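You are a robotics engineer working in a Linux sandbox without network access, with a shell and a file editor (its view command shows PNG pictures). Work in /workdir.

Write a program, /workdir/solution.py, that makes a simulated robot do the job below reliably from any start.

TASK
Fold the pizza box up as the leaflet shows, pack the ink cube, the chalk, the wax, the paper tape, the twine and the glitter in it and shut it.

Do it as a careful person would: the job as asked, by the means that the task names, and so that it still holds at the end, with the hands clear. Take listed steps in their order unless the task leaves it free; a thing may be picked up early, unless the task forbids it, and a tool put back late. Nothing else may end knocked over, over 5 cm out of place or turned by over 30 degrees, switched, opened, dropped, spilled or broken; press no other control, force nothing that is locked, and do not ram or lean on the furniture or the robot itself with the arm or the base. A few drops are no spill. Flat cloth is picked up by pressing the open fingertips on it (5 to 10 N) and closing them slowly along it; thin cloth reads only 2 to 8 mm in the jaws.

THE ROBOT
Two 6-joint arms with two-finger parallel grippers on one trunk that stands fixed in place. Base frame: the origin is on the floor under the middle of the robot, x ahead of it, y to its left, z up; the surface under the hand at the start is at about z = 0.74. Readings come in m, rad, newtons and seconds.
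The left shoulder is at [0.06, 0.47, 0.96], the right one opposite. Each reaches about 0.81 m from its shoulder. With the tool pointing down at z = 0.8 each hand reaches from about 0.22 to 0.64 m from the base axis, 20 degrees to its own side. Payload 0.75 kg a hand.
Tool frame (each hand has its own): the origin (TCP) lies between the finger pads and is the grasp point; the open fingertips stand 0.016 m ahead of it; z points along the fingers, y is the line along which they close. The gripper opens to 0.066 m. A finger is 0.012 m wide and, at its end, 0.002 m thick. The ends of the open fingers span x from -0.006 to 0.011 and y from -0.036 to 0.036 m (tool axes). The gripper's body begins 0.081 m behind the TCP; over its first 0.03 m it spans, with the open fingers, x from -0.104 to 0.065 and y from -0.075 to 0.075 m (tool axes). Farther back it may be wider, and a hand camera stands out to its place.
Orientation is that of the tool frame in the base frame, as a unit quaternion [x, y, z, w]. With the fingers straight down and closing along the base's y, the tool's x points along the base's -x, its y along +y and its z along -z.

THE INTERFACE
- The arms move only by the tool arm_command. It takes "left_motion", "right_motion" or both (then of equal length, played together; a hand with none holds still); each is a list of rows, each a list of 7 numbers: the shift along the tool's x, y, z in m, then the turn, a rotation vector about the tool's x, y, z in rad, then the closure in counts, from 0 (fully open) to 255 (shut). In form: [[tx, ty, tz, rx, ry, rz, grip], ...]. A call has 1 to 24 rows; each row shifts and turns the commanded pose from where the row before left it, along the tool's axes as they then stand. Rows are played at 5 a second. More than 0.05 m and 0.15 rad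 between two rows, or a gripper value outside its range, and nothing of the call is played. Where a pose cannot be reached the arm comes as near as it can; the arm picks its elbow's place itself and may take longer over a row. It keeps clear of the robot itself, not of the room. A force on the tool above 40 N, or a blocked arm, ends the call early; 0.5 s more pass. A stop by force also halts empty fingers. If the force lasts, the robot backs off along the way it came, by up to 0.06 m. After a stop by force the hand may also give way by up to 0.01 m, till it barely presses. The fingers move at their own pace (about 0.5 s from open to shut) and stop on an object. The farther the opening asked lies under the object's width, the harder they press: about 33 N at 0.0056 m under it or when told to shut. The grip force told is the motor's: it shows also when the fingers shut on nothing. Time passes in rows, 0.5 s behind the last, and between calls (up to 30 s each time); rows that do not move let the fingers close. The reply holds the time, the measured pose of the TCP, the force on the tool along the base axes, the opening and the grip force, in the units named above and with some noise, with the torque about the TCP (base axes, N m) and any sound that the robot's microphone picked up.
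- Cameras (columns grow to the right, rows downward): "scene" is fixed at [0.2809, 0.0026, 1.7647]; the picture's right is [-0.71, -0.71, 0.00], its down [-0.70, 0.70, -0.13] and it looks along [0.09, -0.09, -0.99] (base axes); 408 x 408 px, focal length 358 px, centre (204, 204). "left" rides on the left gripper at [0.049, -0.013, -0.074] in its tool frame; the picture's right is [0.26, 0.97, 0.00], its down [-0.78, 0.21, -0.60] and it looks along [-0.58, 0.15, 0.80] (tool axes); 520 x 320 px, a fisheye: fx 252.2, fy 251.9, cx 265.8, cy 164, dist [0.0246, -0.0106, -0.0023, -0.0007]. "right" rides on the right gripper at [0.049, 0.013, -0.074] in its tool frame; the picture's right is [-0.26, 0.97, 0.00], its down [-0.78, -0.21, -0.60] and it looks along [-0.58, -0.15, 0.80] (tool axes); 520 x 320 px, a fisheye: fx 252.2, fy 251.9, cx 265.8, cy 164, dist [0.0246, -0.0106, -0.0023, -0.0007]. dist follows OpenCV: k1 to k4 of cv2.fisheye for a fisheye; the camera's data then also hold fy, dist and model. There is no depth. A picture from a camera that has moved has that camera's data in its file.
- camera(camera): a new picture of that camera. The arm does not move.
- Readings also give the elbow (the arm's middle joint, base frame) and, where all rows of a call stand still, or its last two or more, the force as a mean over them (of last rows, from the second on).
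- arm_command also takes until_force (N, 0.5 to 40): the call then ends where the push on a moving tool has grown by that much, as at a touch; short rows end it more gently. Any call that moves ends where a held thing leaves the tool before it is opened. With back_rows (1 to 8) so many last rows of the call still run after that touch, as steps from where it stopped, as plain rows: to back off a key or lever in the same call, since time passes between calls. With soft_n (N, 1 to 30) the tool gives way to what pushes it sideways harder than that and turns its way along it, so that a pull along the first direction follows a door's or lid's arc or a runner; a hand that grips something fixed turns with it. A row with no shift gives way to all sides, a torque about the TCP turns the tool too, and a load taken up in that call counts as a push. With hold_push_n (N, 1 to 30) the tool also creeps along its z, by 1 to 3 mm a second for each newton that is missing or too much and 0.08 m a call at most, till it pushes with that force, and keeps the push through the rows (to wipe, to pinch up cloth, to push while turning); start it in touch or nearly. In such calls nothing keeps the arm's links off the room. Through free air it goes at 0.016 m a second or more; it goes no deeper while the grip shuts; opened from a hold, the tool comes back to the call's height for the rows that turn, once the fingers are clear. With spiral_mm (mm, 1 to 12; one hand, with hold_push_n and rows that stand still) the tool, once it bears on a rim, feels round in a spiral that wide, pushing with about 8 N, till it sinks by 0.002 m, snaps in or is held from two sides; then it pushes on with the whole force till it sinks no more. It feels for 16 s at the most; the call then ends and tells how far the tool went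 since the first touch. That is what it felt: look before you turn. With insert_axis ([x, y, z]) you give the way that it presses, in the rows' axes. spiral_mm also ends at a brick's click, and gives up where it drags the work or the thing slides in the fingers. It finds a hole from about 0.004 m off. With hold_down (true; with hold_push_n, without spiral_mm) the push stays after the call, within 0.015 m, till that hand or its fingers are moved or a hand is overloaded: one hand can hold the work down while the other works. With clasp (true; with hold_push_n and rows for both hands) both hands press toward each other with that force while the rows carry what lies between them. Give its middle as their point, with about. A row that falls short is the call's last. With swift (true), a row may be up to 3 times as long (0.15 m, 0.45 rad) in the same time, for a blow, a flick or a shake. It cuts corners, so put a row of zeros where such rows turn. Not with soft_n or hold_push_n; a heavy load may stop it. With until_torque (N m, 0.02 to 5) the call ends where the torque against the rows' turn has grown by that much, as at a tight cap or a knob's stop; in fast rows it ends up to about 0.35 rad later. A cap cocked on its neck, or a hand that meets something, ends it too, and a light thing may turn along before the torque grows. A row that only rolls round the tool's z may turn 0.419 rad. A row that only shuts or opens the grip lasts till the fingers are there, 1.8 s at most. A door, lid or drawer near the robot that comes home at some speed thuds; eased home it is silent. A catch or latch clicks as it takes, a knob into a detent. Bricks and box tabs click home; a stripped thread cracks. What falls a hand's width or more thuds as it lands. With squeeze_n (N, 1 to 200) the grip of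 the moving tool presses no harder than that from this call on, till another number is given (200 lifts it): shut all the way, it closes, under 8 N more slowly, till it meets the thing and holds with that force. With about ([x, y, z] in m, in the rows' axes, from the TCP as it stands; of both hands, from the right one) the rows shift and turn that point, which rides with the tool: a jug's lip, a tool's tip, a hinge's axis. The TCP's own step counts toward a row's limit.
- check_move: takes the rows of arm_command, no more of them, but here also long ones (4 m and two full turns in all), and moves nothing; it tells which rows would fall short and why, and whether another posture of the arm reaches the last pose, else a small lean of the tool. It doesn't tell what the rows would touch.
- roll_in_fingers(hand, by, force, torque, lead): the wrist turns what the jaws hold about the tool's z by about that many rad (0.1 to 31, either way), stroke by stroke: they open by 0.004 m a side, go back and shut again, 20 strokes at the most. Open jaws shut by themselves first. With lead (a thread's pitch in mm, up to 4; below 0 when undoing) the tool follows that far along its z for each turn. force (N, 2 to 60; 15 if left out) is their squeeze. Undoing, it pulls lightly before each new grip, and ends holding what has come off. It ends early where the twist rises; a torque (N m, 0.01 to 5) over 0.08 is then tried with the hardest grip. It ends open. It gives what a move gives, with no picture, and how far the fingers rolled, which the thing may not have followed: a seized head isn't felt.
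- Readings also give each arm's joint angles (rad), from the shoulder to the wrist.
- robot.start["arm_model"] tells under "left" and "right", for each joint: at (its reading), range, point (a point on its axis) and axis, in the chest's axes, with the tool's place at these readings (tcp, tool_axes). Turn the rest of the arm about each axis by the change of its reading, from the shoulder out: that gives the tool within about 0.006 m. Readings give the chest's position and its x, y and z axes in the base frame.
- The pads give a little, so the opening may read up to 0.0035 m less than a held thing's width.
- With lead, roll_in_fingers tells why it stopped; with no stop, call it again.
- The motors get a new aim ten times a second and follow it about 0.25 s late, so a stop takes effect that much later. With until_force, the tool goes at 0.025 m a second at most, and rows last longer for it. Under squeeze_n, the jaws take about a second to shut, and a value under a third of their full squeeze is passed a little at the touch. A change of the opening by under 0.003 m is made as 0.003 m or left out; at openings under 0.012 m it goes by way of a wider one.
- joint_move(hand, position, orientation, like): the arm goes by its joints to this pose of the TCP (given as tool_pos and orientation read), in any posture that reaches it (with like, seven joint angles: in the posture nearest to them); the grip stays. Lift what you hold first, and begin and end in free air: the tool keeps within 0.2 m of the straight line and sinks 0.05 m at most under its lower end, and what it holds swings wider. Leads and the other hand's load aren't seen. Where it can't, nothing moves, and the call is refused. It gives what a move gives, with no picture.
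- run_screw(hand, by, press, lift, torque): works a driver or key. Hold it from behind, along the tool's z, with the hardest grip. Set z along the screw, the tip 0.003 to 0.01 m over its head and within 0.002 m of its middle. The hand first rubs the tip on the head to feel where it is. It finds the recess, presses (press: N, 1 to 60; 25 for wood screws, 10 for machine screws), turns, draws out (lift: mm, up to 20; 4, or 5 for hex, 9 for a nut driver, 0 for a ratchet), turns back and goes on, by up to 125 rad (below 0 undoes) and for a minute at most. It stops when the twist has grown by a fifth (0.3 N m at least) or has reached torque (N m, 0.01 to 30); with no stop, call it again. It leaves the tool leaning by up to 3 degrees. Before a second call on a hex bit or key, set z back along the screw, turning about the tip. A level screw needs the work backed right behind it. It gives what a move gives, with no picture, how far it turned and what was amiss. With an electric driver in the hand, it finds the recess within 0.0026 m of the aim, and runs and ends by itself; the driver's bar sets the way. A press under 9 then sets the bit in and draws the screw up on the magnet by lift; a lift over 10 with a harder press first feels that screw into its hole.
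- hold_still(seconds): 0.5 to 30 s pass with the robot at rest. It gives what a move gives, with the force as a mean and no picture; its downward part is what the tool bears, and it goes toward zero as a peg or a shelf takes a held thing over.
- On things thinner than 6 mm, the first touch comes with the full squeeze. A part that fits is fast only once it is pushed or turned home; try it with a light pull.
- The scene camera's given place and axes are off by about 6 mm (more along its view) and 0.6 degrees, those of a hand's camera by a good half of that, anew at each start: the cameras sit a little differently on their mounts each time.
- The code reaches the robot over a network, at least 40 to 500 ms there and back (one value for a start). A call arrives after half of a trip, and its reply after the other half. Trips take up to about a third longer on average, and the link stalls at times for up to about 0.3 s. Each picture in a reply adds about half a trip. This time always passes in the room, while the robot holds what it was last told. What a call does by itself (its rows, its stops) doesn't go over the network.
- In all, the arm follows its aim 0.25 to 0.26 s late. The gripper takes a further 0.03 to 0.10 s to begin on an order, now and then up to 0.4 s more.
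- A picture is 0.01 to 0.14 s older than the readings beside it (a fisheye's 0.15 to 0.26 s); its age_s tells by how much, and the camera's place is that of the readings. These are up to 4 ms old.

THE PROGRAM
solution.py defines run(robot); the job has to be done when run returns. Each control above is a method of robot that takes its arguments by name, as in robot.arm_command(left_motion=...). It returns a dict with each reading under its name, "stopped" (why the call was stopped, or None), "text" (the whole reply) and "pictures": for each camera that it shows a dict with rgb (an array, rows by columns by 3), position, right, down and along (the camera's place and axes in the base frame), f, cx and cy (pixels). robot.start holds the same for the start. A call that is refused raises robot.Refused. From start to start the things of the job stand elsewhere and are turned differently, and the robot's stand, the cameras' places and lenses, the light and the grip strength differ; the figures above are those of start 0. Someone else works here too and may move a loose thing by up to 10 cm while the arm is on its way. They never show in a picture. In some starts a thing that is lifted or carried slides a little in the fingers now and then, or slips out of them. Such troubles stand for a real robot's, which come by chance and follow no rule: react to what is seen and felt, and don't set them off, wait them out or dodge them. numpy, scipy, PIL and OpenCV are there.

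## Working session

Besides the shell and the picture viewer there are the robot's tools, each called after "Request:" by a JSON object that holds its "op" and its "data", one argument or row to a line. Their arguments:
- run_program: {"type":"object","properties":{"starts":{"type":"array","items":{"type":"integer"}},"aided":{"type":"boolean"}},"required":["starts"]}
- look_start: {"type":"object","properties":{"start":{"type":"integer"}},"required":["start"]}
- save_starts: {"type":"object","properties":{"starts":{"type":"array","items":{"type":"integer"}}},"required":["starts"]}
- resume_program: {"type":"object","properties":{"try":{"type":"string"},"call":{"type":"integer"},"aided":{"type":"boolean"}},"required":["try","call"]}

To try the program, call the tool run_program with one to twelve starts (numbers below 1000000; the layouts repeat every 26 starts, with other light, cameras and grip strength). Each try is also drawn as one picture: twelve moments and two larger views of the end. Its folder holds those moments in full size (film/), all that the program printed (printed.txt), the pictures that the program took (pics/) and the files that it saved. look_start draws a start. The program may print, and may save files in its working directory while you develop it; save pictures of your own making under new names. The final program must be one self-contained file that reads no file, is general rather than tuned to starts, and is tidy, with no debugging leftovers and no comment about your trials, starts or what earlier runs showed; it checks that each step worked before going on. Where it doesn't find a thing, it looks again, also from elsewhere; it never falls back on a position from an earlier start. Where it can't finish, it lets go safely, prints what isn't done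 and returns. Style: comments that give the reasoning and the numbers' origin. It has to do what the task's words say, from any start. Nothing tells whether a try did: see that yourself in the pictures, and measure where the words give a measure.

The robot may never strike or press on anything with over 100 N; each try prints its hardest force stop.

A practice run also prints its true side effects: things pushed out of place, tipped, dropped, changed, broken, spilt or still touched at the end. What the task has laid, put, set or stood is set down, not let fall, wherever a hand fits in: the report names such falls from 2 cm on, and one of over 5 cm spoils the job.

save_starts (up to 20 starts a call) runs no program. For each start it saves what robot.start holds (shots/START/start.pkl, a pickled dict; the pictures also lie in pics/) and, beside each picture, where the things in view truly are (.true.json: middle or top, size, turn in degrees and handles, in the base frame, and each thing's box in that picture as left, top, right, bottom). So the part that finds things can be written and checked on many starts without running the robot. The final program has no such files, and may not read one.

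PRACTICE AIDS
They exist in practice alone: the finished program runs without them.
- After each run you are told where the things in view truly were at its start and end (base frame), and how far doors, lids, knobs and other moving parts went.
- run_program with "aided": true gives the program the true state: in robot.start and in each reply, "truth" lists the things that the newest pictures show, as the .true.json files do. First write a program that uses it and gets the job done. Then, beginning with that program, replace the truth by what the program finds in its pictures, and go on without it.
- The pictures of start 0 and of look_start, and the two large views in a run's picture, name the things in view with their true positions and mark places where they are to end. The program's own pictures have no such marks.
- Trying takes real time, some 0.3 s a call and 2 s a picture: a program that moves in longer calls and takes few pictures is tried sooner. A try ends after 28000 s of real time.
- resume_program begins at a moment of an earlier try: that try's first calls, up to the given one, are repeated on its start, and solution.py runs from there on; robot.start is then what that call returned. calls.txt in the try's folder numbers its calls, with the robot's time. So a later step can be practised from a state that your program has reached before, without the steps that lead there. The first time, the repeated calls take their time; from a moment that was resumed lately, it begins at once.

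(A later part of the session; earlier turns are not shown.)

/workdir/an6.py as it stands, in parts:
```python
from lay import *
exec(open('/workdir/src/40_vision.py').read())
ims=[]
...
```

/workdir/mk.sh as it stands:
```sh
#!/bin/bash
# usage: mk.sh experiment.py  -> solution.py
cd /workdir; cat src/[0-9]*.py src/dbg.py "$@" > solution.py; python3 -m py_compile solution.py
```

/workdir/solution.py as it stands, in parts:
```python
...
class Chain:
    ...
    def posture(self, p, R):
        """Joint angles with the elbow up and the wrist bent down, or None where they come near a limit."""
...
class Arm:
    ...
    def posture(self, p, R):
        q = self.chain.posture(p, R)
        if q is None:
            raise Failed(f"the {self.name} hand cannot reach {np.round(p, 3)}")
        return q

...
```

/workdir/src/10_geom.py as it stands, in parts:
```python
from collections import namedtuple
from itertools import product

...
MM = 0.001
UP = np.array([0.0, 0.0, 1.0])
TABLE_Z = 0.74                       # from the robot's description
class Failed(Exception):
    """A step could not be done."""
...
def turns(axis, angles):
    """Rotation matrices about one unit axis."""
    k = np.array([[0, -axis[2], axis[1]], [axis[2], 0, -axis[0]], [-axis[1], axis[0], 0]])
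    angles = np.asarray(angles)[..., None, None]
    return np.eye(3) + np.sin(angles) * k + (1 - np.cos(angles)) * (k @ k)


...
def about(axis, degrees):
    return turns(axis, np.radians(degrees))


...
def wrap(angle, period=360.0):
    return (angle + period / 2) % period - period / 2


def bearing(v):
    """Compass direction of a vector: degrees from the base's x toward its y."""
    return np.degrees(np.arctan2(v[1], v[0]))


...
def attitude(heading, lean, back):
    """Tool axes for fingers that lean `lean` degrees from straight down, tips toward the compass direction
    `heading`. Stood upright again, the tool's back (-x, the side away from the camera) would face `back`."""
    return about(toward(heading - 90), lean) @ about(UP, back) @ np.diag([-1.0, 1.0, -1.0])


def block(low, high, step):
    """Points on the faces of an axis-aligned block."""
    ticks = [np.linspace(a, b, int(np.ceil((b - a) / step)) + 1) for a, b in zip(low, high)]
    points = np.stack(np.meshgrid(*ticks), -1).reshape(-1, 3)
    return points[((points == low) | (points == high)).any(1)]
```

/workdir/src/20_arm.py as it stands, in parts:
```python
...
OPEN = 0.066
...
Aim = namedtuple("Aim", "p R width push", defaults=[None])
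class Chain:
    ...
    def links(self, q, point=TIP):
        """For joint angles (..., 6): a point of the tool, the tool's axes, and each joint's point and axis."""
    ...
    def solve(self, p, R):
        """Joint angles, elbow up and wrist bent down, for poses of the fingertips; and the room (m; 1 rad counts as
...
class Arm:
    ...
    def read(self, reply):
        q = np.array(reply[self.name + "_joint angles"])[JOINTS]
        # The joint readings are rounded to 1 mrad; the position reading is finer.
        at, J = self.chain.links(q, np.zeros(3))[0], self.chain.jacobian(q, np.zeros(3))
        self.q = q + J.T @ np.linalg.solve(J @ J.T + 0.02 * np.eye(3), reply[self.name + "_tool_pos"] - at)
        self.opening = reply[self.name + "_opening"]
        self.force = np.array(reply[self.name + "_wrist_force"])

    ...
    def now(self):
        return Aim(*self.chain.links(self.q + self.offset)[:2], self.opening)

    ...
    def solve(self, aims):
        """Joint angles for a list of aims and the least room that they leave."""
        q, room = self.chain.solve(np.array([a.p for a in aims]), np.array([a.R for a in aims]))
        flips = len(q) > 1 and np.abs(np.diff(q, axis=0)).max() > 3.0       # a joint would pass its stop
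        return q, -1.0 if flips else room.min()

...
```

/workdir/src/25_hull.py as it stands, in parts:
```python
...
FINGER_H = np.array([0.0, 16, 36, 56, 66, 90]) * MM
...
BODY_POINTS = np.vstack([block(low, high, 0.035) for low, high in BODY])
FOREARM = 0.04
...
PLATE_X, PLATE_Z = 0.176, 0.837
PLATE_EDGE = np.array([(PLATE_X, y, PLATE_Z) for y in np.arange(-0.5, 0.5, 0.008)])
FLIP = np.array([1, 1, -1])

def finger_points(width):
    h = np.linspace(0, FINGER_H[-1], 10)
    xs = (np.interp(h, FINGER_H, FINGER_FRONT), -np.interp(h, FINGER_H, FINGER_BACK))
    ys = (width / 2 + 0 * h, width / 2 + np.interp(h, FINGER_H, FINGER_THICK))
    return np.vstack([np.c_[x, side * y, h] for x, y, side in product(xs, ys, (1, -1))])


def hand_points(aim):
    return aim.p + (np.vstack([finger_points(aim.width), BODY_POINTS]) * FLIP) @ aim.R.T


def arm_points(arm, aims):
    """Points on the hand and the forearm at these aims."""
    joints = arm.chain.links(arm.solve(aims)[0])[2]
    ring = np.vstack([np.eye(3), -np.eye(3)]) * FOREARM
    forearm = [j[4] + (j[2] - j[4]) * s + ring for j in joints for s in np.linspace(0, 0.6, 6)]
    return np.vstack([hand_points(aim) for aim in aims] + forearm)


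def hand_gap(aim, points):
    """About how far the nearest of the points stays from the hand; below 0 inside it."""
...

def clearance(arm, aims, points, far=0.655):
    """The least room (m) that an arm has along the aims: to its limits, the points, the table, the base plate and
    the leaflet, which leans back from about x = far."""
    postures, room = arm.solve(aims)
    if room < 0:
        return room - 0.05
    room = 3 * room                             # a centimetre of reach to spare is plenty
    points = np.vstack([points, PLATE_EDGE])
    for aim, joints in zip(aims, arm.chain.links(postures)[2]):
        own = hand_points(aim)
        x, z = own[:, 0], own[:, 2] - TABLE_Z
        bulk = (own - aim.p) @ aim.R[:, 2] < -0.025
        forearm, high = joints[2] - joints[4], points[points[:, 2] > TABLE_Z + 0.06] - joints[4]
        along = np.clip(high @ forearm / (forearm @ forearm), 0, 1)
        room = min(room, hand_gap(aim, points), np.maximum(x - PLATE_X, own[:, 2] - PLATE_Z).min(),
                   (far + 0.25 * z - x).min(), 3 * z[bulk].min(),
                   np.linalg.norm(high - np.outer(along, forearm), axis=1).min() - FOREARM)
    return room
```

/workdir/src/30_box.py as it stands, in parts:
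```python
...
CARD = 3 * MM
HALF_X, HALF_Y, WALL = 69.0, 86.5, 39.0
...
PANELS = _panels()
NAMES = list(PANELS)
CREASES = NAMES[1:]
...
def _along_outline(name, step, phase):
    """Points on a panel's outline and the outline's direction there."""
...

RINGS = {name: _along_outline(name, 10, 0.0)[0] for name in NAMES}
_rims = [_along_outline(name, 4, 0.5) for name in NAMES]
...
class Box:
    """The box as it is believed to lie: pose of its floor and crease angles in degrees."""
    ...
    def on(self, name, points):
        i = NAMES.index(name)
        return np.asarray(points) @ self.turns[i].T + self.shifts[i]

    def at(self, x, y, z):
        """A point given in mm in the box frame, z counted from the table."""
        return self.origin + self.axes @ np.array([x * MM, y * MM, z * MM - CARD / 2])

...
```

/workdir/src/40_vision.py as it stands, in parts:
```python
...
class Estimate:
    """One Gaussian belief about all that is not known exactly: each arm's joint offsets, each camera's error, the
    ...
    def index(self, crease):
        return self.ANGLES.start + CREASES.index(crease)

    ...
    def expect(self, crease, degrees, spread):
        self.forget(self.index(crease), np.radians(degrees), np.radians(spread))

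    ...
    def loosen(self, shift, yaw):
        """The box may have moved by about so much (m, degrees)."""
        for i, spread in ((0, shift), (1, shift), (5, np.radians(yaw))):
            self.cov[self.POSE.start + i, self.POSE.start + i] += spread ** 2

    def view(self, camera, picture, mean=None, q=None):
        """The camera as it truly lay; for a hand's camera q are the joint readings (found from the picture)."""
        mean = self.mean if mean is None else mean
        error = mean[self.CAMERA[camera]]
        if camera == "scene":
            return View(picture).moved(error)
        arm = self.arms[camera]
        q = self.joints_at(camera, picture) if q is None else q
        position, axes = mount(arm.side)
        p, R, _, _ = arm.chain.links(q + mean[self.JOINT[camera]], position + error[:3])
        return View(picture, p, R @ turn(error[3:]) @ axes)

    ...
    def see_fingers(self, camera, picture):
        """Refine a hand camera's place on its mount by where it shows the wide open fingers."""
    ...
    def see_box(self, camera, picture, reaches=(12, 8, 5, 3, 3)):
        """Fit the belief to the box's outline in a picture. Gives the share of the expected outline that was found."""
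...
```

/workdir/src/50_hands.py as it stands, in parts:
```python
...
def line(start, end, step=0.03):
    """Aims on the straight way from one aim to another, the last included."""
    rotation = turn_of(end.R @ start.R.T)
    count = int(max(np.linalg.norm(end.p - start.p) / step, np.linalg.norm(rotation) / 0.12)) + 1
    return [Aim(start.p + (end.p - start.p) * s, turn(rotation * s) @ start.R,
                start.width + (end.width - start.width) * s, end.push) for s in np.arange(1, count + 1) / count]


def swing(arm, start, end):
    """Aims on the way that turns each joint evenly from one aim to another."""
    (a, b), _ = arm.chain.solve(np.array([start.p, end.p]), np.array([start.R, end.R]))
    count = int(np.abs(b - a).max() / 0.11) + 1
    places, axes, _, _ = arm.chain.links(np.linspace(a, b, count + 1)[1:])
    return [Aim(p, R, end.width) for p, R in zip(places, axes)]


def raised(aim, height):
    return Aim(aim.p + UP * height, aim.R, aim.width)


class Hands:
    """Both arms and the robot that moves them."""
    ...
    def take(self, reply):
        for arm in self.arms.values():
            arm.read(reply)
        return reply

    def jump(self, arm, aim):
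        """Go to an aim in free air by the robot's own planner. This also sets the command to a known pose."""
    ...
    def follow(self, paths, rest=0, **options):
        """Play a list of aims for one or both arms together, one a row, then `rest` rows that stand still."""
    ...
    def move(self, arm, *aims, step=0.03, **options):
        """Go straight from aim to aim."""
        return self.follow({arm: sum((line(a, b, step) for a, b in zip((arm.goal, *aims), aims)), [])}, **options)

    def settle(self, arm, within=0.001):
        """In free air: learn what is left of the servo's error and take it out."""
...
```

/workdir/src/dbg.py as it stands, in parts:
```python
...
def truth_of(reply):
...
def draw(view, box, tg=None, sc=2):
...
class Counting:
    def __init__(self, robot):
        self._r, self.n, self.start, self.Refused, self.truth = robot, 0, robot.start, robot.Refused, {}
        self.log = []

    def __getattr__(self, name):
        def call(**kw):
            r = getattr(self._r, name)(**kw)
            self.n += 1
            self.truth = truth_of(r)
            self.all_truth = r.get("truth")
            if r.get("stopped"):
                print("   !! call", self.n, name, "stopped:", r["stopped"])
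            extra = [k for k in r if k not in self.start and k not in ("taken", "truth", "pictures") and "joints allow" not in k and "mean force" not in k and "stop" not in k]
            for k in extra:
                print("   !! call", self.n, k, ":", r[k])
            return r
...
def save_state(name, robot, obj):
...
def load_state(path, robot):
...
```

```bash
cd /workdir && grep -h "!!" runs/*/printed.txt | cut -c1-330 | sort | uniq | head -20; grep -l "out of reach" runs/*/printed.txt; ls runs/019_start0 runs/010_start0 | head -30
```

```text
   !! call 18 left_mean force : [6.17, -11.32, -4.65]
   !! call 18 right_mean force : [2.42, 1.25, -0.24]
   !! call 39 left_mean force : [1.79, -1.7, -1.64]
   !! call 39 right_mean force : [5.78, 9.7, -4.43]
   !! call 64 left hand out of reach, approached as far as the arm can : row 1 (row 1: the arm would meet the robot's body; short by 0.026 m and 0.035 rad)
   !! call 65 left hand out of reach, approached as far as the arm can : row 1 (row 1: the arm would meet the robot's body; short by 0.006 m and 0.017 rad)
   !! call 66 left hand out of reach, approached as far as the arm can : row 1 (row 1: the arm would meet the robot's body; short by 0.005 m and 0.017 rad)
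   !! call 67 left hand out of reach, approached as far as the arm can : row 1 (row 1: the arm would meet the robot's body; short by 0.006 m and 0.017 rad)
   !! call 79 arm_command stopped: stopped in row 18 (left hand): the force on the tool passed its limit at 40 N (the readings are from after the stop); the commanded pose is now the measured one
   !! call 79 stopped in row 18 (left hand) : the force on the tool passed its limit at 40 N (the readings are from after the stop); the commanded pose is now the measured one
   !! call 79 stops so far : 1, the hardest at 40 N
   !! call 80 stops so far : 1, the hardest at 40 N
   !! call 81 stops so far : 1, the hardest at 40 N
   !! call 82 stops so far : 1, the hardest at 40 N
   !! call 83 stops so far : 1, the hardest at 40 N
   !! call 84 stops so far : 1, the hardest at 40 N
   !! call 85 stops so far : 1, the hardest at 40 N
runs/015_start0/printed.txt
runs/010_start0:
cal.pkl
calls.txt
film
film.png
pics
printed.txt
ready.pkl
solution.py

runs/019_start0:
calls.txt
film
film.png
log.pkl
printed.txt
solution.py
```

```bash
cd /workdir && python3 - <<'E'
s=open('src/25_hull.py').read()
s=s[:s.index("def clearance")]+'''def crowding(arm, aims, obstacles, far):
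    """How tight it gets for an arm along the aims: 0 with all the room it wants, over 3 where it would touch or not
    reach. Obstacles are pairs of points and the room wanted to them; the leaflet leans back from x = far."""
    postures, room = arm.solve(aims)
    if room < 0:
        return 10 - 100 * room
    own = np.array([hand_points(aim) for aim in aims])
    x, z = own[..., 0], own[..., 2]
    shares = [room / 0.015, np.maximum(x - PLATE_X, z - PLATE_Z).min() / 0.008,
              (far + 0.25 * (z - TABLE_Z) - x).min() / 0.01, (z[:, -len(BODY_POINTS):].min() - TABLE_Z) / 0.02]
    joints = arm.chain.links(postures)[2]
    for points, wanted in [(PLATE_EDGE, 0.008)] + obstacles:
        gap = min(hand_gap(aim, points) for aim in aims)
        high = points[points[:, 2] > TABLE_Z + 0.06]
        for elbow, wrist in joints[:, [2, 4]] if len(high) else []:
            along = np.clip((high - wrist) @ (elbow - wrist) / np.sum((elbow - wrist) ** 2), 0, 1)
            gap = min(gap, np.linalg.norm(high - wrist - np.outer(along, elbow - wrist), axis=1).min() - FOREARM)
        shares.append(gap / wanted)
    return np.sum(np.maximum(0, 1 - np.array(shares)) ** 2) + 2 * (min(shares) < 0)


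def cheapest(options, cost, count=1):
    """The best few (total, option) of pairs (price, option), where cost(option) >= 0 adds to the price."""
    best = []
    for price, option in sorted(options, key=lambda pair: pair[0]):
        if len(best) == count and price >= best[-1][0]:
            break
        best = sorted(best + [(price + cost(option), option)], key=lambda pair: pair[0])[:count]
    return best
'''
s=s.replace('''def finger_points(width):
    h = np.linspace(0, FINGER_H[-1], 10)
''','''@lru_cache(maxsize=200)
def finger_points(width, height=FINGER_H[-1], count=10):
    """Points on the fingers' edges up to this height behind their tips (tool axes, from the middle of the tips)."""
    h = np.linspace(0, height, count)
''').replace("np.c_[x, side * y, h] for x, y, side","np.c_[x, side * y, -h] for x, y, side")
s=s.replace("return aim.p + (np.vstack([finger_points(aim.width), BODY_POINTS]) * FLIP) @ aim.R.T","return aim.p + np.vstack([finger_points(aim.width), BODY_POINTS * FLIP]) @ aim.R.T")
open('src/25_hull.py','w').write(s)
s=open('src/10_geom.py').read()
s=s.replace("from itertools import product","from functools import lru_cache\nfrom itertools import product")
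open('src/10_geom.py','w').write(s)
s=open('src/30_box.py').read()
s=s.replace('''RINGS = {name''','''def _over_face(name):
    """Points all over a panel."""
    corners = np.float32(PANELS[name][3])
    grid = product(*(np.arange(a, b, 10) for a, b in zip(corners.min(0), corners.max(0))))
    inside = [(x * MM, y * MM, 0) for x, y in grid if cv2.pointPolygonTest(corners, (x, y), True) > 4]
    return np.vstack([_along_outline(name, 5, 0.0)[0], np.reshape(inside, (-1, 3))])


def carried_by(name):
    """A panel and all that hang on it."""
    return [name] + [part for child in CREASES if PANELS[child][0] == name for part in carried_by(child)]


FACES = {name: _over_face(name) for name in NAMES}
RINGS = {name''')
s=s.replace('''    def at(self, x, y, z):''','''    def bent(self, changes):
        return Box(self.origin, self.axes, {**self.angles, **changes})

    def standing(self, names=NAMES):
        """Points on these panels that stand off the table."""
        points = np.vstack([self.on(name, FACES[name]) for name in names])
        return points[points[:, 2] > TABLE_Z + 2 * CARD]

    def at(self, x, y, z):''')
s+='''

class Crease:
    """A crease's own axes: along it, out over its flap as that lay flat, and up from the panel it hangs on."""

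    def __init__(self, box, name):
        parent, point, axis, _ = PANELS[name]
        frame = box.turns[NAMES.index(parent)]
        self.origin = box.on(parent, np.array([*point, 0]) * MM)
        self.axis, self.along, self.up = frame @ [*axis, 0], frame @ np.abs([*axis, 0]), frame[:, 2]
        self.out = np.cross(self.up, self.axis)

    def way(self, degrees):
        return np.cos(np.radians(degrees)) * self.out + np.sin(np.radians(degrees)) * self.up

    def face(self, station, radius, degrees):
        """A point on the flap's outer face (mm along the crease and away from it) at this angle."""
        return self.origin + (station * self.along + radius * self.way(degrees)) * MM + self.way(degrees - 90) * CARD / 2

    def angle(self, point):
        """The flap's angle when its outer face passes through the point."""
        u, v = (point - self.origin) @ self.out, (point - self.origin) @ self.up
        return wrap(np.degrees(np.arctan2(v, u) + np.arcsin(min(1, CARD / 2 / np.hypot(u, v)))) - 90) + 90
'''
open('src/30_box.py','w').write(s)
E
cat > src/60_strokes.py <<'E'


# ---------------------------------------------------------------- strokes

TIP_HALF = 5.2 * MM                  # half the width of a fingertip's edge


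def astride(crease, lean, sideways, flip):
    """Tool axes with one finger beyond the other as seen from the crease. The tips lean toward the crease by `lean`
    and along it by `sideways` degrees; `flip` (1 or -1) picks the side on which the camera rides."""
    y = flip * crease.out
    upright = np.array([np.cross(y, -crease.up), y, -crease.up]).T
    return about(crease.axis, -lean) @ about(crease.out, sideways) @ upright


def one_finger(crease, R, width, tip, outer=1, push=None):
    """The aim that puts the lowest part of the outer (1) or inner (-1) fingertip's pad at a point."""
    finger = R[:, 1] * np.sign(R[:, 1] @ crease.out) * outer * width / 2
    corner = -R[:, 0] * TIP_HALF * np.clip(R[:, 0] @ crease.up / 0.1, -1, 1)
    return Aim(tip - finger - corner, R, width, push)


class FlapStroke:
    """Raises a flap that lies on the table and bends it over. No fingertip gets under card that lies flat, so the pad
    of one open finger is pushed against the cut edge and lifts it by friction; then it slides behind the flap."""

    LEAN = 6            # degrees; with 25 the edge slips off the pad
    GRIP = 8.0          # N against the edge: twice what the crease needs at that edge

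    def __init__(self, name, length, station, sideways, flip):
        self.name, self.length, self.station, self.sideways, self.flip = name, length, station, sideways, flip

    def aim(self, box, degrees, force=None, off=0.0, behind=False):
        """The hand at this angle of the flap, or `off` metres clear of it."""
        crease = Crease(box, self.name)
        deepest = (8 + abs(self.sideways) / 15) * MM
        edge = crease.face(self.station, self.length, degrees)
        depth = min(deepest, edge[2] - TABLE_Z - 0.001) if behind else np.interp(degrees, [30, 65], [0, deepest])
        inward = crease.way(max(degrees, 90) + 90)
        tip = edge - depth * crease.way(max(degrees, 90 - self.LEAN)) - off * inward
        R = astride(crease, self.LEAN, self.sideways, self.flip)
        return one_finger(crease, R, OPEN, tip, push=None if force is None else force * inward)

    def outline(self, box, end):
        """A few aims that span the room the stroke needs."""
        start = self.aim(box, box.angles[self.name], off=0.004, behind=box.angles[self.name] > 12)
        return [raised(start, 0.04), start] + [self.aim(box, a) for a in np.linspace(45, end, 4)]


class EarStroke:
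    """Sweeps an ear round with the shut fingertips, which reach a little way down behind its upper edge."""

    RADIUS, TOP, DEPTH = 28, 124, 12     # mm: where the ear's chamfer begins, its edge in the blank, fingers' overlap

    def __init__(self, name, R):
        self.name, self.R = name, R

    def aim(self, box, degrees, force=None, off=0.0):
        crease, sign = Crease(box, self.name), 1 if self.name[-1] == "+" else -1
        inward, upward = crease.way(degrees + 90), crease.along * sign
        points = finger_points(0.0, 0.03, 31) @ self.R.T
        leading = points[points @ upward < self.DEPTH * MM]
        tip = crease.face(sign * (self.TOP - self.DEPTH), self.RADIUS, degrees)
        return Aim(tip - inward * ((leading @ inward).max() + off), self.R, 0.0, None if force is None else force * inward)

    def outline(self, box, end):
        start = self.aim(box, box.angles[self.name], off=0.008)
        return [raised(start, 0.04), start] + [self.aim(box, a) for a in np.linspace(40, end, 4)]
E
cat > src/70_job.py <<'E'


# ---------------------------------------------------------------- the job

SAFE = 0.012                         # room that a hand wants to things that it is not to touch


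class Workshop:
    """What the robot knows of the table, and the moves that all steps share."""

    def __init__(self, robot):
        self.hands = Hands(robot)
        self.estimate = Estimate(self.hands.arms)
        self.clutter = []                # obstacles beside the box
        self.far = 0.645                 # the leaflet's foot
        self.holding = {}                # arm: the panel that it presses down

    @property
    def box(self):
        return self.estimate.box()

    def obstacles(self, box=None, without=()):
        names = [name for name in NAMES if name not in without]
        return self.clutter + [((box or self.box).standing(names), 0.008)]

    def home(self, arm):
        return Aim(np.array([0.3, arm.side * 0.47, 0.95]), attitude(0, 0, 0), OPEN)

    def travel(self, arm, end):
        """Bring a hand through free air to an aim, clear of the box and of the other arm."""
        other = self.hands.other(arm)
        obstacles = self.obstacles() + [(arm_points(other, [other.goal]), 0.02)]
        start = arm.goal

        def route(height, by_home):
            stops = [raised(a, max(0, TABLE_Z + height - a.p[2])) for a in (start, end)]
            stops[1:1] = [self.home(arm)] * by_home
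            middle = sum((swing(arm, a, b._replace(width=end.width)) for a, b in zip(stops, stops[1:])), [])
            return line(start, stops[0]) + middle + line(stops[-1], end)

        options = [(height + 0.3 * by_home, (height, by_home)) for height in (0, 0.08, 0.14, 0.22) for by_home in (0, 1)]
        (total, choice), = cheapest(options, lambda o: crowding(arm, route(*o)[::2], obstacles, self.far))
        if total > 3:
            raise Failed(f"no free way for the {arm.name} hand")
        self.hands.follow({arm: route(*choice)})
        if not arm.in_step:
            self.hands.jump(arm, end)
        self.estimate.drift(arm)

    def look(self, arm):
        """Refine the belief by a picture from a hand that stands still."""
        self.hands.settle(arm)
        picture = self.hands.picture(arm.name)
        if arm.opening > OPEN - 0.001:
            self.estimate.see_fingers(arm.name, picture)
        return self.estimate.see_box(arm.name, picture)

    # -- holding the box down

    def hold_options(self, arm, panel, spots):
        """Shut fingertips on a panel, best near the first spot, leaning away from the other hand."""
        box, options = self.box, []
        for spot, lean, swerve, roll in product(spots, (20, 32, 42), (-40, -20, 0, 20, 40), (0, 90, -90)):
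            p = box.at(*spot, 3)
            heading = bearing(p - arm.chain.shoulder) + swerve
            price = np.linalg.norm(np.subtract(spot, spots[0])) / 300 + lean / 400 + abs(swerve) / 1000 + abs(roll) / 2000
            options.append((price, (panel, spot, attitude(heading, lean, heading + roll))))
        return options

    def hold_aims(self, hold):
        _, spot, R = hold
        sunk = (finger_points(0.0) @ R.T)[:, 2].min()
        aim = Aim(self.box.at(*spot, 3) - UP * sunk, R, 0.0)
        return [Aim(aim.p - R[:, 2] * 0.06, R, 0.0), aim]

    def hold(self, arm, hold, force=15.0):
        if self.holding.get(arm) is hold:
            return
        self.let_go(arm)
        self.travel(arm, self.hold_aims(hold)[0])
        self.look(arm)
        aim = self.hold_aims(hold)[1]
        near = line(arm.goal, raised(aim, 0.006))
        self.holding[arm] = hold
        self.hands.follow({arm: near + line(near[-1], aim, 0.003)
                           + [aim._replace(push=-UP * force * s) for s in (0.3, 0.6, 1)]})

    def let_go(self, arm):
        if self.holding.pop(arm, None):
            aim = arm.goal
            self.hands.follow({arm: [raised(aim, 0.003), raised(aim, 0.008)]
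                               + line(raised(aim, 0.008), Aim(aim.p - aim.R[:, 2] * 0.06, aim.R, aim.width))})

    def park(self, arm):
        self.let_go(arm)
        self.travel(arm, self.home(arm))

    def plan(self, arm, strokes, end, panel, spots):
        """The stroke for one hand and the hold for the other that leave the most room."""
        box, other, name = self.box, self.hands.other(arm), strokes[0][1].name
        still = self.obstacles(without=carried_by(name))
        swept = np.vstack([box.bent({name: a}).standing(carried_by(name)) for a in np.linspace(box.angles[name], end, 5)])
        holds = self.hold_options(other, panel, spots)
        if other in self.holding and self.holding[other][0] == panel:
            holds.append((0.1, self.holding[other]))
        plans = []
        for total, stroke in cheapest(strokes, lambda s: crowding(arm, s.outline(box, end), still, self.far), 6):
            if plans and total >= min(plan[0] for plan in plans):
                break
            busy = still + [(swept, 0.008), (arm_points(arm, stroke.outline(box, end)), 0.025)]
            (more, hold), = cheapest(holds, lambda h: crowding(other, self.hold_aims(h), busy, self.far))
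            plans.append((total + more, stroke, hold))
        return min(plans, key=lambda plan: plan[0])
E
python3 - <<'E'
s=open('/workdir/src/40_vision.py').read()
s=s.replace('''    def view(self, camera, picture, mean=None, q=None):''','''    def drift(self, arm):
        """The joints' offsets change a little with the posture."""
        part = np.arange(len(self.mean))[self.JOINT[arm.name]]
        self.cov[part, part] += 0.001 ** 2

    def view(self, camera, picture, mean=None, q=None):''')
open('/workdir/src/40_vision.py','w').write(s)
E
cat > lay.py <<'E'
import json,glob,pickle,time,numpy as np
exec(''.join(open(f).read() for f in sorted(glob.glob('/workdir/src/[0-9]*.py'))+['/workdir/src/dbg.py']))
def layout(i):
    T={}
    for f in glob.glob(f'/workdir/shots/{i}/**/*.true.json',recursive=True):
        j=json.load(open(f)); j=j if isinstance(j,list) else j.get('things',j)
        for t in j: T[t['name']]=t
    b=T['pizza box']
    box=Box(np.array([*b['centre'][:2],0.7415]),about(UP,wrap(b['yaw']+90)),{n:0 for n in CREASES})
    return box,T,pickle.load(open(f'/workdir/shots/{i}/start.pkl','rb'))
class Dummy:
    def __init__(s,start): s.start=start
def shop(i,cls=None):
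    box,T,s=layout(i)
    W=(cls or Workshop)(Dummy(s)); E=W.estimate
    E.mean[E.POSE]=[*box.origin,0,0,np.radians(box.yaw)]
    W.clutter=true_clutter(T)
    return W
E
cat >> src/dbg.py <<'E'


def true_clutter(T):
    boards, items = [], []
    for trio in (("ink cube", "chalk", "wax"), ("paper tape", "twine", "glitter")):
        c = np.array([T[n]["centre"] for n in trio])
        R = about(UP, bearing(c[2] - c[0]))
        boards.append(block([-0.12, -0.0425, 0], [0.12, 0.0425, 0], 0.005) @ R.T + [*c.mean(0)[:2], 0.748])
        items += [block([-0.018, -0.018, 0], [0.018, 0.018, 0.019], 0.009) @ R.T + [*p[:2], 0.748] for p in c]
    return [(np.vstack(boards), 0.005), (np.vstack(items), 0.012)]
E
cat > t_plan.py <<'E'
from lay import *
for i in range(26):
    W=shop(i); out=[]
    for sign,m in ((1,'+'),(-1,'-')):
        arm=W.hands.left if sign>0 else W.hands.right
        t=time.time()
        strokes=[(abs(sw)/150+abs(st)/1000+0.0*flip, FlapStroke('side'+m,39,st,sw,flip)) for st in (0,-25,25,-50,50) for sw in (0,-15,15,-30,30) for flip in (1,-1)]
        spots=[(0,-sign*20)]+[(x,-sign*y) for x in (-40,0,40) for y in (20,50)]
        tot,s,h=W.plan(arm,strokes,130,'floor',spots)
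        out.append(f"{m} {tot:.2f} st{s.station} sw{s.sideways} f{s.flip} hold{h[1]} lean{np.degrees(np.arccos(-h[2][2,2])):.0f} {time.time()-t:.1f}s")
    print(i,*out,sep=' | ')
E
python3 t_plan.py
```

```text
0 | + 0.31 st25 sw0 f1 hold(0, -50) lean42 3.4s | - 0.30 st0 sw0 f1 hold(0, 50) lean42 2.9s
1 | + 0.33 st25 sw0 f1 hold(0, -50) lean42 4.1s | - 0.30 st-25 sw0 f1 hold(0, 50) lean42 2.6s
2 | + 0.33 st0 sw0 f1 hold(0, -50) lean42 3.9s | - 0.31 st0 sw0 f1 hold(0, 50) lean42 3.4s
3 | + 0.32 st-25 sw0 f-1 hold(0, -50) lean42 2.7s | - 0.31 st0 sw0 f1 hold(0, 50) lean42 3.1s
4 | + 0.35 st0 sw0 f1 hold(0, -50) lean42 4.8s | - 0.33 st25 sw0 f1 hold(0, 50) lean42 4.4s
5 | + 0.35 st0 sw0 f1 hold(-40, -50) lean42 4.1s | - 0.32 st50 sw0 f-1 hold(-40, 50) lean20 3.5s
6 | + 0.39 st0 sw0 f-1 hold(-40, -50) lean42 3.0s | - 0.32 st-50 sw0 f-1 hold(40, 50) lean20 2.6s
7 | + 0.32 st50 sw0 f1 hold(0, -50) lean42 2.3s | - 0.34 st-50 sw0 f-1 hold(0, 50) lean42 3.4s
8 | + 0.31 st0 sw0 f1 hold(0, -50) lean42 3.0s | - 0.32 st0 sw0 f1 hold(0, 50) lean42 2.5s
9 | + 0.31 st-50 sw0 f1 hold(40, -50) lean20 2.5s | - 0.32 st50 sw0 f-1 hold(-40, 20) lean42 4.3s
10 | + 0.34 st0 sw0 f1 hold(-40, -50) lean42 4.8s | - 0.31 st-25 sw0 f1 hold(0, 50) lean42 3.6s
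11 | + 0.30 st0 sw0 f1 hold(0, -50) lean42 3.5s | - 0.31 st0 sw0 f1 hold(0, 50) lean42 3.7s
12 | + 0.34 st-25 sw0 f1 hold(0, -50) lean42 4.0s | - 0.34 st0 sw0 f1 hold(-40, 50) lean42 4.8s
13 | + 0.35 st0 sw0 f1 hold(-40, -50) lean42 5.2s | - 0.34 st0 sw0 f-1 hold(40, 50) lean42 3.4s
14 | + 0.30 st0 sw0 f1 hold(0, -50) lean42 2.7s | - 0.31 st25 sw0 f1 hold(0, 50) lean42 3.0s
15 | + 0.41 st-50 sw-15 f-1 hold(40, -20) lean42 2.8s | - 0.34 st25 sw0 f-1 hold(-40, 50) lean32 3.3s
16 | + 0.38 st-50 sw-15 f-1 hold(0, -20) lean42 1.9s | - 0.32 st25 sw0 f-1 hold(-40, 50) lean32 2.7s
17 | + 0.32 st-25 sw0 f1 hold(0, -50) lean42 3.5s | - 0.33 st0 sw0 f1 hold(0, 50) lean42 2.8s
18 | + 0.31 st-25 sw0 f-1 hold(0, -50) lean42 2.3s | - 0.35 st25 sw0 f-1 hold(-40, 50) lean32 3.1s
19 | + 0.39 st-50 sw0 f-1 hold(40, -50) lean42 2.8s | - 0.33 st-50 sw0 f-1 hold(40, 20) lean42 3.5s
20 | + 0.30 st0 sw0 f1 hold(0, -50) lean42 2.1s | - 0.32 st25 sw0 f1 hold(0, 50) lean42 2.3s
21 | + 0.34 st-50 sw0 f1 hold(40, -50) lean20 2.6s | - 0.33 st50 sw0 f-1 hold(-40, 50) lean20 2.5s
22 | + 0.34 st0 sw0 f1 hold(0, -50) lean42 2.8s | - 0.33 st25 sw0 f1 hold(0, 50) lean42 2.7s
23 | + 14.89 st-50 sw-15 f1 hold(40, -50) lean42 2.8s | - 0.33 st50 sw0 f-1 hold(-40, 50) lean32 1.2s
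24 | + 0.31 st0 sw0 f1 hold(0, -50) lean42 2.4s | - 0.29 st0 sw0 f1 hold(0, 50) lean42 1.9s
25 | + 0.33 st25 sw0 f1 hold(0, -50) lean42 2.5s | - 0.31 st0 sw0 f1 hold(0, 50) lean42 2.4s
```

```bash
cd /workdir && cat > src/80_fold.py <<'E'


class Folder(Workshop):

    def arm_of(self, name):
        return self.hands.left if name[-1] == "+" else self.hands.right

    def bend_flap(self, arm, stroke, end):
        """One stroke from the hand's standoff. Gives the angle that the finger reached."""
        hands, box, name = self.hands, self.box, stroke.name
        start = box.angles[name]
        flat = start < 12
        start = 0.0 if flat else start
        first = stroke.aim(box, start, off=0.004, behind=not flat)
        if flat:
            hands.move(arm, raised(first, 0.006))
            hands.settle(arm)
            # Down to the table in small steps; the joints' friction takes up the last millimetre.
            for height in (0.003, 0.001, 0.0, -0.001):
                hands.move(arm, raised(first, height))
            path = [stroke.aim(box, 0, force) for force in np.linspace(0, stroke.GRIP, 7)]
            path = [aim._replace(push=aim.push - UP) for aim in path]
        else:
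            hands.move(arm, first, step=0.01)
            path = []
        angles = np.r_[np.arange(start + 3, 45, 3), np.arange(max(45, start), end - 15, 5)]
        path += [stroke.aim(box, a, np.interp(a, [50, 90], [stroke.GRIP, 5]), behind=not flat) for a in angles]
        hands.follow({arm: path})
        asked = angles[-1]
        for _ in range(4):
            got = stroke.reached(box, arm.now)
            note("flap", name, "asked", asked, "got", got, self)
            if got > end - 3:
                break
            more = np.linspace(asked, asked + min(20, end - got), 4)[1:]
            hands.follow({arm: [stroke.aim(box, a, 5) for a in more]})
            asked = more[-1]
        back = np.linspace(got, 0.5 * got - 5, 8)
        hands.follow({arm: [stroke.aim(box, a, f) for a, f in zip(back, np.linspace(3, 0, 8))]})
        hands.move(arm, raised(stroke.aim(box, back[-1], off=0.003), 0.04))
        return got

    def fold_flap(self, arm, strokes, end, panel, spots):
        other = self.hands.other(arm)
        total, stroke, hold = self.plan(arm, strokes, end, panel, spots)
        print("plan", stroke.name, round(total, 2), vars(stroke), hold[1])
        if self.holding.get(other) is not hold:
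            self.park(arm)
        self.hold(other, hold)
        self.travel(arm, stroke.outline(self.box, end)[0])
        self.look(arm)
        got = self.bend_flap(arm, stroke, end)
        self.estimate.expect(stroke.name, 0.54 * got, 6)
        self.estimate.loosen(0.003, 1)

    def fold_side(self, name, end=130):
        arm = self.arm_of(name)
        strokes = [(abs(sideways) / 150 + abs(station) / 1000, FlapStroke(name, WALL, station, sideways, flip))
                   for station, sideways, flip in product((0, -25, 25, -50, 50), (0, -15, 15, -30, 30), (1, -1))]
        spots = [(x, -arm.side * y) for y in (20, 50) for x in (0, -40, 40)]
        self.fold_flap(arm, strokes, end, "floor", spots)

    def fold_ear(self, name, end=155):
        arm, hands = self.arm_of(name), self.hands
        other = hands.other(arm)
        crease = Crease(self.box, name)
        away = bearing(crease.origin - arm.chain.shoulder)
        strokes = [(lean / 200 + abs(swerve) / 1000 + abs(roll) / 2000, EarStroke(name, attitude(away + swerve, lean, away + roll)))
                   for lean, swerve, roll in product((0, 10, 20, 30), (-40, 0, 40), (0, -45, 45, -90, 90))]
        spots = [(x, -arm.side * y) for y in (20, 50) for x in (0, -30, 30)]
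        total, stroke, hold = self.plan(arm, strokes, end, "floor", spots)
        print("plan", stroke.name, round(total, 2), np.degrees(np.arccos(-stroke.R[2, 2])), hold[1])
        if self.holding.get(other) is not hold:
            self.park(arm)
        self.hold(other, hold)
        self.travel(arm, stroke.outline(self.box, end)[0])
        self.look(arm)
        box = self.box
        start = box.angles[name]
        hands.move(arm, stroke.aim(box, start, off=0.008), step=0.015)
        hands.follow({arm: [stroke.aim(box, a, 1.0) for a in np.arange(start - 10, end + 1, 7.5)]})
        note("ear", name, "off by", (arm.now.p - stroke.aim(box, end).p) * 1000, self)
        hands.follow({arm: [stroke.aim(box, a) for a in np.linspace(end, 0.5 * end - 15, 8)]})
        hands.move(arm, raised(arm.goal, 0.04))
        self.estimate.expect(name, 0.55 * end, 8)
E
python3 - <<'E'
s=open('/workdir/src/60_strokes.py').read()
s=s.replace('''    def outline(self, box, end):
        """A few aims that span the room the stroke needs."""''','''    def reached(self, box, now):
        """The flap's angle, by where the finger truly is."""
        crease = Crease(box, self.name)
        return crease.angle(now.p - one_finger(crease, now.R, now.width, np.zeros(3)).p)

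    def outline(self, box, end):
        """A few aims that span the room the stroke needs."""''')
open('/workdir/src/60_strokes.py','w').write(s)
s=open('/workdir/src/dbg.py').read()
s=s.replace("self.truth = truth_of(r)","self.truth = truth_of(r); self.known.update(self.truth)").replace("self.log = []","self.known = {}")
s+='''

def note(*a):
    W = a[-1]
    t = W.hands.robot.truth
    f = lambda v: (np.round(v, 1) if not isinstance(v, str) else v)
    print(f"[{W.hands.robot.n}]", *map(f, a[:-1]), "| T:", {k: round(v) for k, v in t.items() if k != "box" and abs(v) > 1.5},
          np.array(t["box"])[[0, 1, 3, 4]] * [1000, 1000, 1, 1] if "box" in t else "")


def adopt(W, spread=1.5):
    """Take the crease angles from the truth of the newest pictures."""
    for k, v in W.hands.robot.truth.items():
        if k != "box":
            W.estimate.expect(k, v, spread)


def all_things(robot):
    import json, glob
    return {t["name"]: t for t in robot.start["truth"]}


def snap(W, name, cam="scene"):
    pic = W.hands.picture(cam)
    cv2.imwrite(name + ".png", draw(W.estimate.view(cam, pic), W.box))
    return pic
'''
open('/workdir/src/dbg.py','w').write(s)
E
cat > ex/c0.py <<'E'


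def calibrate(robot):
    W = Folder(robot); H, E = W.hands, W.estimate
    T = all_things(robot)
    W.clutter = true_clutter(T)
    tb = truth_of(robot.start)["box"]
    E.mean[E.POSE] = [tb[0], tb[1], 0.7415, 0, 0, np.radians(tb[3])]
    for arm in (H.left, H.right): H.jump(arm, W.home(arm))
    for arm in (H.left, H.right):
        s = arm.side
        for (x, y, z), hd, lean, back in (((20, 80, 130), -s * 60, 25, -s * 60), ((-20, 90, 90), -s * 90, 35, s*0), ((90, 60, 110), -s * 50, 20, -s * 150), ((-60, 30, 70), -s * 60, 15, -s*20)):
            W.travel(arm, Aim(W.box.at(x, s * y, z), attitude(hd, lean, back), OPEN))
            H.settle(arm)
            pic = H.picture(arm.name); E.see_fingers(arm.name, pic)
            share = E.see_box(arm.name, pic, (30, 20, 12, 8, 5, 3, 3))
        W.park(arm)
    print(E.see_box("scene", H.picture("scene")), W.box.origin * 1000, W.box.yaw)
    return W
E
cat > ex/f1.py <<'E'
def run(robot):
    robot = Counting(robot)
    W = calibrate(robot); H = W.hands
    save_state("cal", robot, W)
    for m in "+-":
        W.fold_side("side" + m)
        arm = W.arm_of(m)
        snap(W, "side" + m, arm.name); note("rest", W); adopt(W)
    save_state("sides", robot, W)
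    for m in "-+":
        for e in ("front ear", "back ear"):
            W.fold_ear(e + m)
            snap(W, e[0] + "ear" + m, W.arm_of(m).name); note("rest", W); adopt(W)
    for arm in (H.left, H.right): W.park(arm)
    snap(W, "ears"); note("end", W)
    save_state("ears", robot, W)
E
./mk.sh ex/c0.py ex/f1.py
```

```text
(no output)
```

Request:
{"op": "run_program", "data": {
  "starts": [0],
  "aided": true
}}

```text
start 0: the program ran to its end; ended at 302 s after 153 calls; force stops 0; side effects: none; picture: runs/021_start0/film.png
truly, at the start (base frame, m): pizza box middle [0.36, -0.014, 0.741], turned -94.0 degrees; ink cube middle [0.562, 0.249, 0.757], turned 103.0 degrees; pizza box inside top [0.361, -0.014, 0.743], turned -94.0 degrees; chalk middle [0.491, 0.226, 0.757], turned 108.0 degrees; wax middle [0.42, 0.203, 0.757], turned 113.0 degrees; paper tape middle [0.436, -0.245, 0.757], turned 116.0 degrees; twine middle [0.372, -0.283, 0.757], turned 121.0 degrees; glitter middle [0.307, -0.321, 0.757], turned 126.0 degrees; pizza box right side middle [0.353, -0.12, 0.741], turned to 0.0 degrees (shut 90.0, open 0.0); pizza box right back ear middle [0.441, -0.125, 0.741], turned to 0.0 degrees (shut 90.0, open 0.0); second narrow board middle [0.372, -0.283, 0.744], turned 121.0 degrees; pizza box right front ear middle [0.263, -0.114, 0.741], turned to 0.0 degrees (shut 90.0, open 0.0); pizza box right lid wing middle [0.528, -0.121, 0.741], turned to 0.0 degrees (shut 90.0, open 0.0); pizza box back wall middle [0.448, -0.02, 0.741], turned to -0.0 degrees (shut 90.0, open 0.0); pizza box left side middle [0.366, 0.092, 0.741], turned to 0.0 degrees (shut 90.0, open 0.0); pizza box left front ear middle [0.277,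 0.097, 0.741], turned to 0.0 degrees (shut 90.0, open 0.0)
truly, at the end (base frame, m): pizza box middle [0.361, -0.014, 0.741], turned -95.0 degrees; ink cube middle [0.562, 0.249, 0.757], turned 103.0 degrees; pizza box inside top [0.363, -0.014, 0.743], turned -95.0 degrees; chalk middle [0.491, 0.226, 0.757], turned 108.0 degrees; wax middle [0.42, 0.203, 0.757], turned 113.0 degrees; paper tape middle [0.436, -0.245, 0.757], turned 116.0 degrees; twine middle [0.372, -0.283, 0.757], turned 121.0 degrees; glitter middle [0.307, -0.321, 0.757], turned 126.0 degrees; second narrow board middle [0.372, -0.283, 0.744], turned 121.0 degrees; first narrow board middle [0.491, 0.226, 0.744], turned 108.0 degrees; pizza box right side middle [0.352, -0.112, 0.757], turned to 51.1 degrees (shut 90.0, open 0.0); pizza box right front ear middle [0.287, -0.088, 0.772], turned to 86.1 degrees (shut 90.0, open 0.0); pizza box right back ear middle [0.423, -0.101, 0.77], turned to 80.6 degrees (shut 90.0, open 0.0); pizza box left side middle [0.37, 0.083, 0.758], turned to 55.3 degrees (shut 90.0, open 0.0); pizza box left front ear middle [0.297, 0.07, 0.771], turned to 77.2 degrees (shut 90.0, open 0.0)
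truly, parts that move: pizza box right side turns from 90 (shut) to 0 (open) degrees: 0 at the start, 0 to 124.5 on the way, 51.1 at the end; pizza box right back ear turns from 90 (shut) to 0 (open) degrees: 0 at the start, 0 to 158.4 on the way, 80.6 at the end; pizza box right front ear turns from 90 (shut) to 0 (open) degrees: 0 at the start, 0 to 166.5 on the way, 86.1 at the end; pizza box right lid wing turns from 90 (shut) to 0 (open) degrees: 0 at the start, 0 to 0 on the way, -0 at the end; pizza box back wall turns from 90 (shut) to 0 (open) degrees: -0 at the start, -0 to 0.4 on the way, 0 at the end; pizza box left side turns from 90 (shut) to 0 (open) degrees: 0 at the start, 0 to 125.2 on the way, 55.3 at the end; pizza box left front ear turns from 90 (shut) to 0 (open) degrees: 0 at the start, 0 to 149.6 on the way, 77.2 at the end; pizza box front wall turns from 90 (shut) to 0 (open) degrees: -0 at the start, -0 to -0 on the way, 0 at the end
1.0 [356.2 -15.3 742.1] -3.66778957791873
checkpoint cal call 44
plan side+ 0.31 {'name': 'side+', 'length': 39.0, 'station': 25, 'sideways': 0, 'flip': 1} (0, -50)
[66] flap side+ asked 110.0 got 116.1 | T: {'side+': 113} [362. -15.  -5.   0.]
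[67] flap side+ asked 123.9 got 128.0 | T: {'side+': 125} [362. -15.  -5.   0.]
[70] rest | T: {'side+': 64} [362. -15.  -5.   0.]
plan side- 0.57 {'name': 'side-', 'length': 39.0, 'station': -25, 'sideways': 0, 'flip': 1} (40, 50)
[93] flap side- asked 110.0 got 119.7 | T: {'side+': 64, 'side-': 115} [363. -14.  -5.   0.]
[94] flap side- asked 120.3 got 128.8 | T: {'side+': 64, 'side-': 124} [363. -14.  -5.   0.]
[97] rest | T: {'side+': 64, 'side-': 52} [363. -14.  -5.   0.]
checkpoint sides call 97
plan front ear- 0.15 0.0 (40, 50)
[104] ear front ear- off by [-0.4 -2.9 -2.9] | T: {'front ear-': 166, 'side-': 51, 'side+': 64} [363. -14.  -5.   0.]
[107] rest | T: {'side+': 64, 'front ear-': 86, 'side-': 51} [363. -14.  -5.   0.]
plan back ear- 0.18 0.0 (0, 20)
[123] ear back ear- off by [-0.7 -0.5 -1. ] | T: {'back ear-': 158, 'side-': 51, 'side+': 64, 'front ear-': 86} [362. -13.  -5.   0.]
[126] rest | T: {'back ear-': 81, 'side+': 64} [362. -13.  -5.   0.]
plan front ear+ 0.25 0.0 (0, -50)
[137] ear front ear+ off by [-1.5  0.4 -1. ] | T: {'front ear+': 150, 'side-': 51, 'side+': 60, 'front ear-': 86, 'back ear-': 81} [362. -13.  -5.   0.]
[140] rest | T: {'side-': 51, 'front ear+': 77, 'front ear-': 86, 'back ear-': 81, 'side+': 59} [362. -13.  -5.   0.]
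plan back ear+ 0.16 10.000000000000012 (0, -50)
[146] ear back ear+ off by [-2.3  0.7 -1.7] | T: {'back ear+': 156, 'side-': 51, 'side+': 55, 'front ear-': 86, 'back ear-': 81, 'front ear+': 77} [362. -13.  -5.   0.]
[149] rest | T: {'side-': 51, 'back ear+': 80, 'front ear-': 86, 'back ear-': 81, 'side+': 55} [362. -13.  -5.   0.]
[153] end | T: {'side-': 51, 'front ear-': 86, 'back ear-': 81, 'side+': 55, 'front ear+': 77} [361. -14.  -5.   0.]
checkpoint ears call 153
```

```bash
cd /workdir && python3 mont.py v/m.png 0.75 2 180 runs/021_start0/{side+,side-,fear-,bear+}.png; cat mont.py; python3 -c "
import cv2
a=cv2.imread('runs/021_start0/ears.png'); cv2.imwrite('v/m2.png',cv2.resize(a[250:600,200:560],None,fx=2,fy=2))"
```

```text
import sys,cv2,numpy as np
# usage: mont.py out scale cols rot files...
out,sc,cols,rot=sys.argv[1],float(sys.argv[2]),int(sys.argv[3]),int(sys.argv[4])
ims=[]
for f in sys.argv[5:]:
    im=cv2.imread(f)
    if rot and ('left' in f or 'right' in f): im=im[::-1,::-1]
    im=cv2.resize(im,None,fx=sc,fy=sc,interpolation=cv2.INTER_CUBIC if sc>1 else cv2.INTER_AREA)
    cv2.putText(im,f.split('/')[-1][:-4],(3,14),0,0.5,(0,0,255),1)
    ims.append(im)
H=max(i.shape[0] for i in ims);W=max(i.shape[1] for i in ims)
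ims=[np.pad(i,((0,H-i.shape[0]),(0,W-i.shape[1]),(0,0))) for i in ims]
while len(ims)%cols: ims.append(ims[0]*0)
cv2.imwrite(out,np.vstack([np.hstack(ims[i:i+cols]) for i in range(0,len(ims),cols)]))
```

View /workdir/v/m.png

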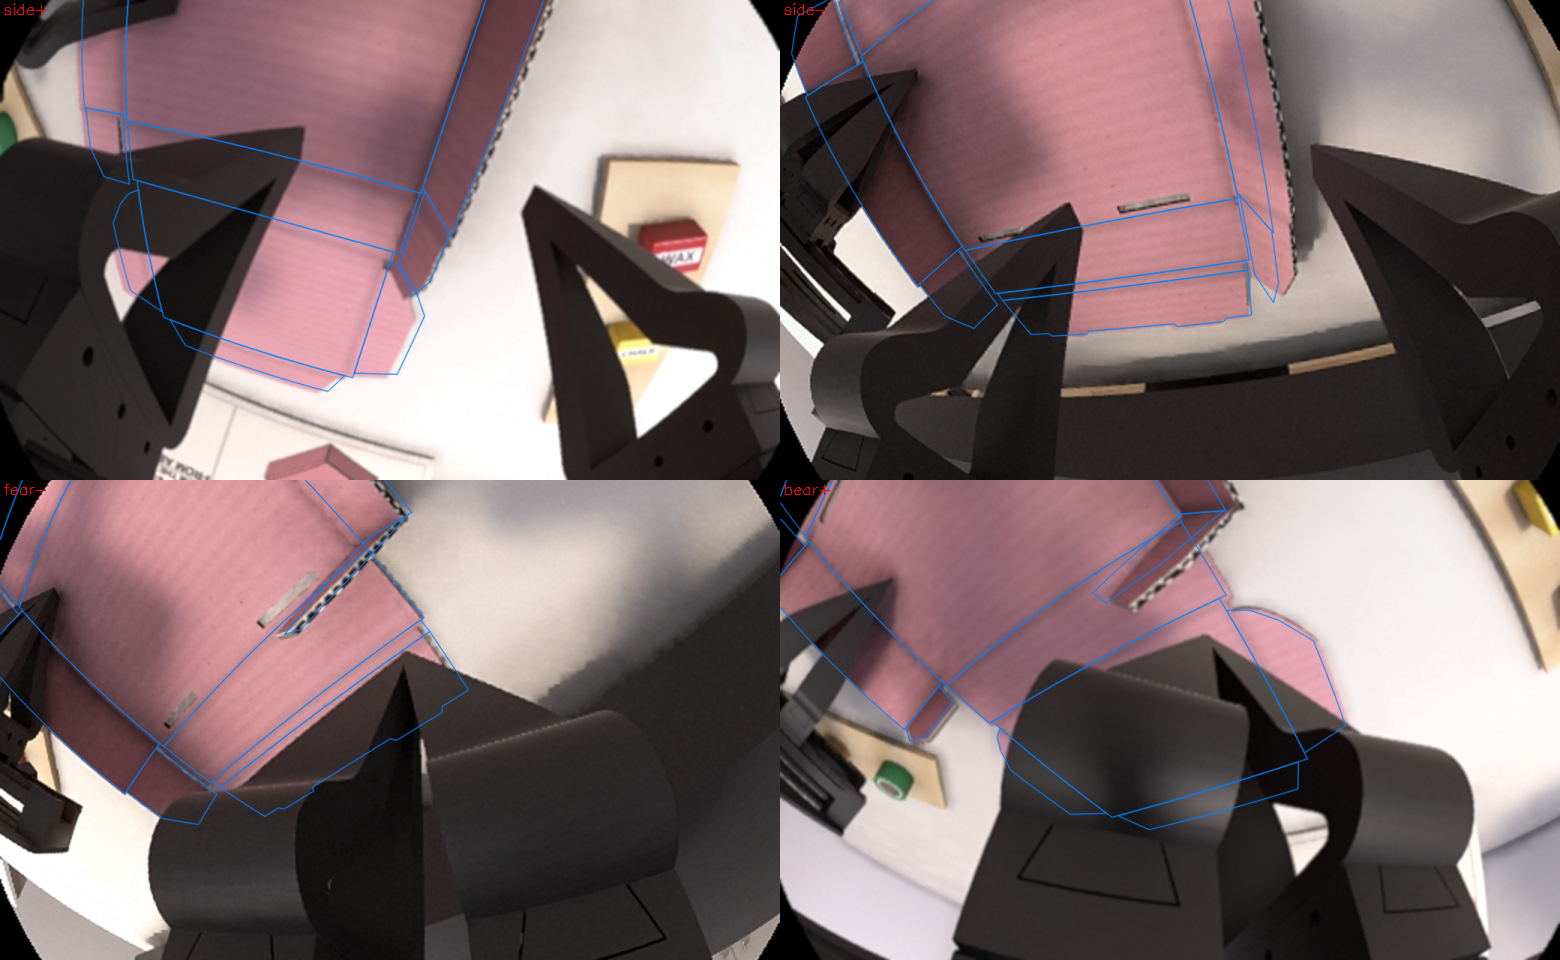

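```bash
cd /workdir && python3 - <<'E'
s=open('/workdir/src/80_fold.py').read()
s=s.replace("def bend_flap(self, arm, stroke, end):","def bend_flap(self, arm, stroke, end, dwell=0):")
s=s.replace("        back = np.linspace(got, 0.5 * got - 5, 8)\n","        if dwell:\n            hands.take(hands.robot.hold_still(seconds=dwell))\n        back = np.linspace(got, 0.5 * got - 5, 8)\n")
open('/workdir/src/80_fold.py','w').write(s)
E
cat > ex/f2.py <<'E'
def run(robot):
    robot = Counting(robot)
    W = load_state("/workdir/runs/021_start0/sides.pkl", robot); H = W.hands
    s = FlapStroke("side-", WALL, -25, 0, 1)
    for end, dwell in ((130, 0), (130, 3), (130, 10), (138, 3), (148, 3), (160, 3)):
        print("=====", end, dwell)
        H.move(H.right, s.outline(W.box, end)[0])
        W.bend_flap(H.right, s, end, dwell)
        note("rest", W); adopt(W)
    snap(W, "a", "right"); note("rest", W)
E
./mk.sh ex/f2.py
```

```text
(no output)
```

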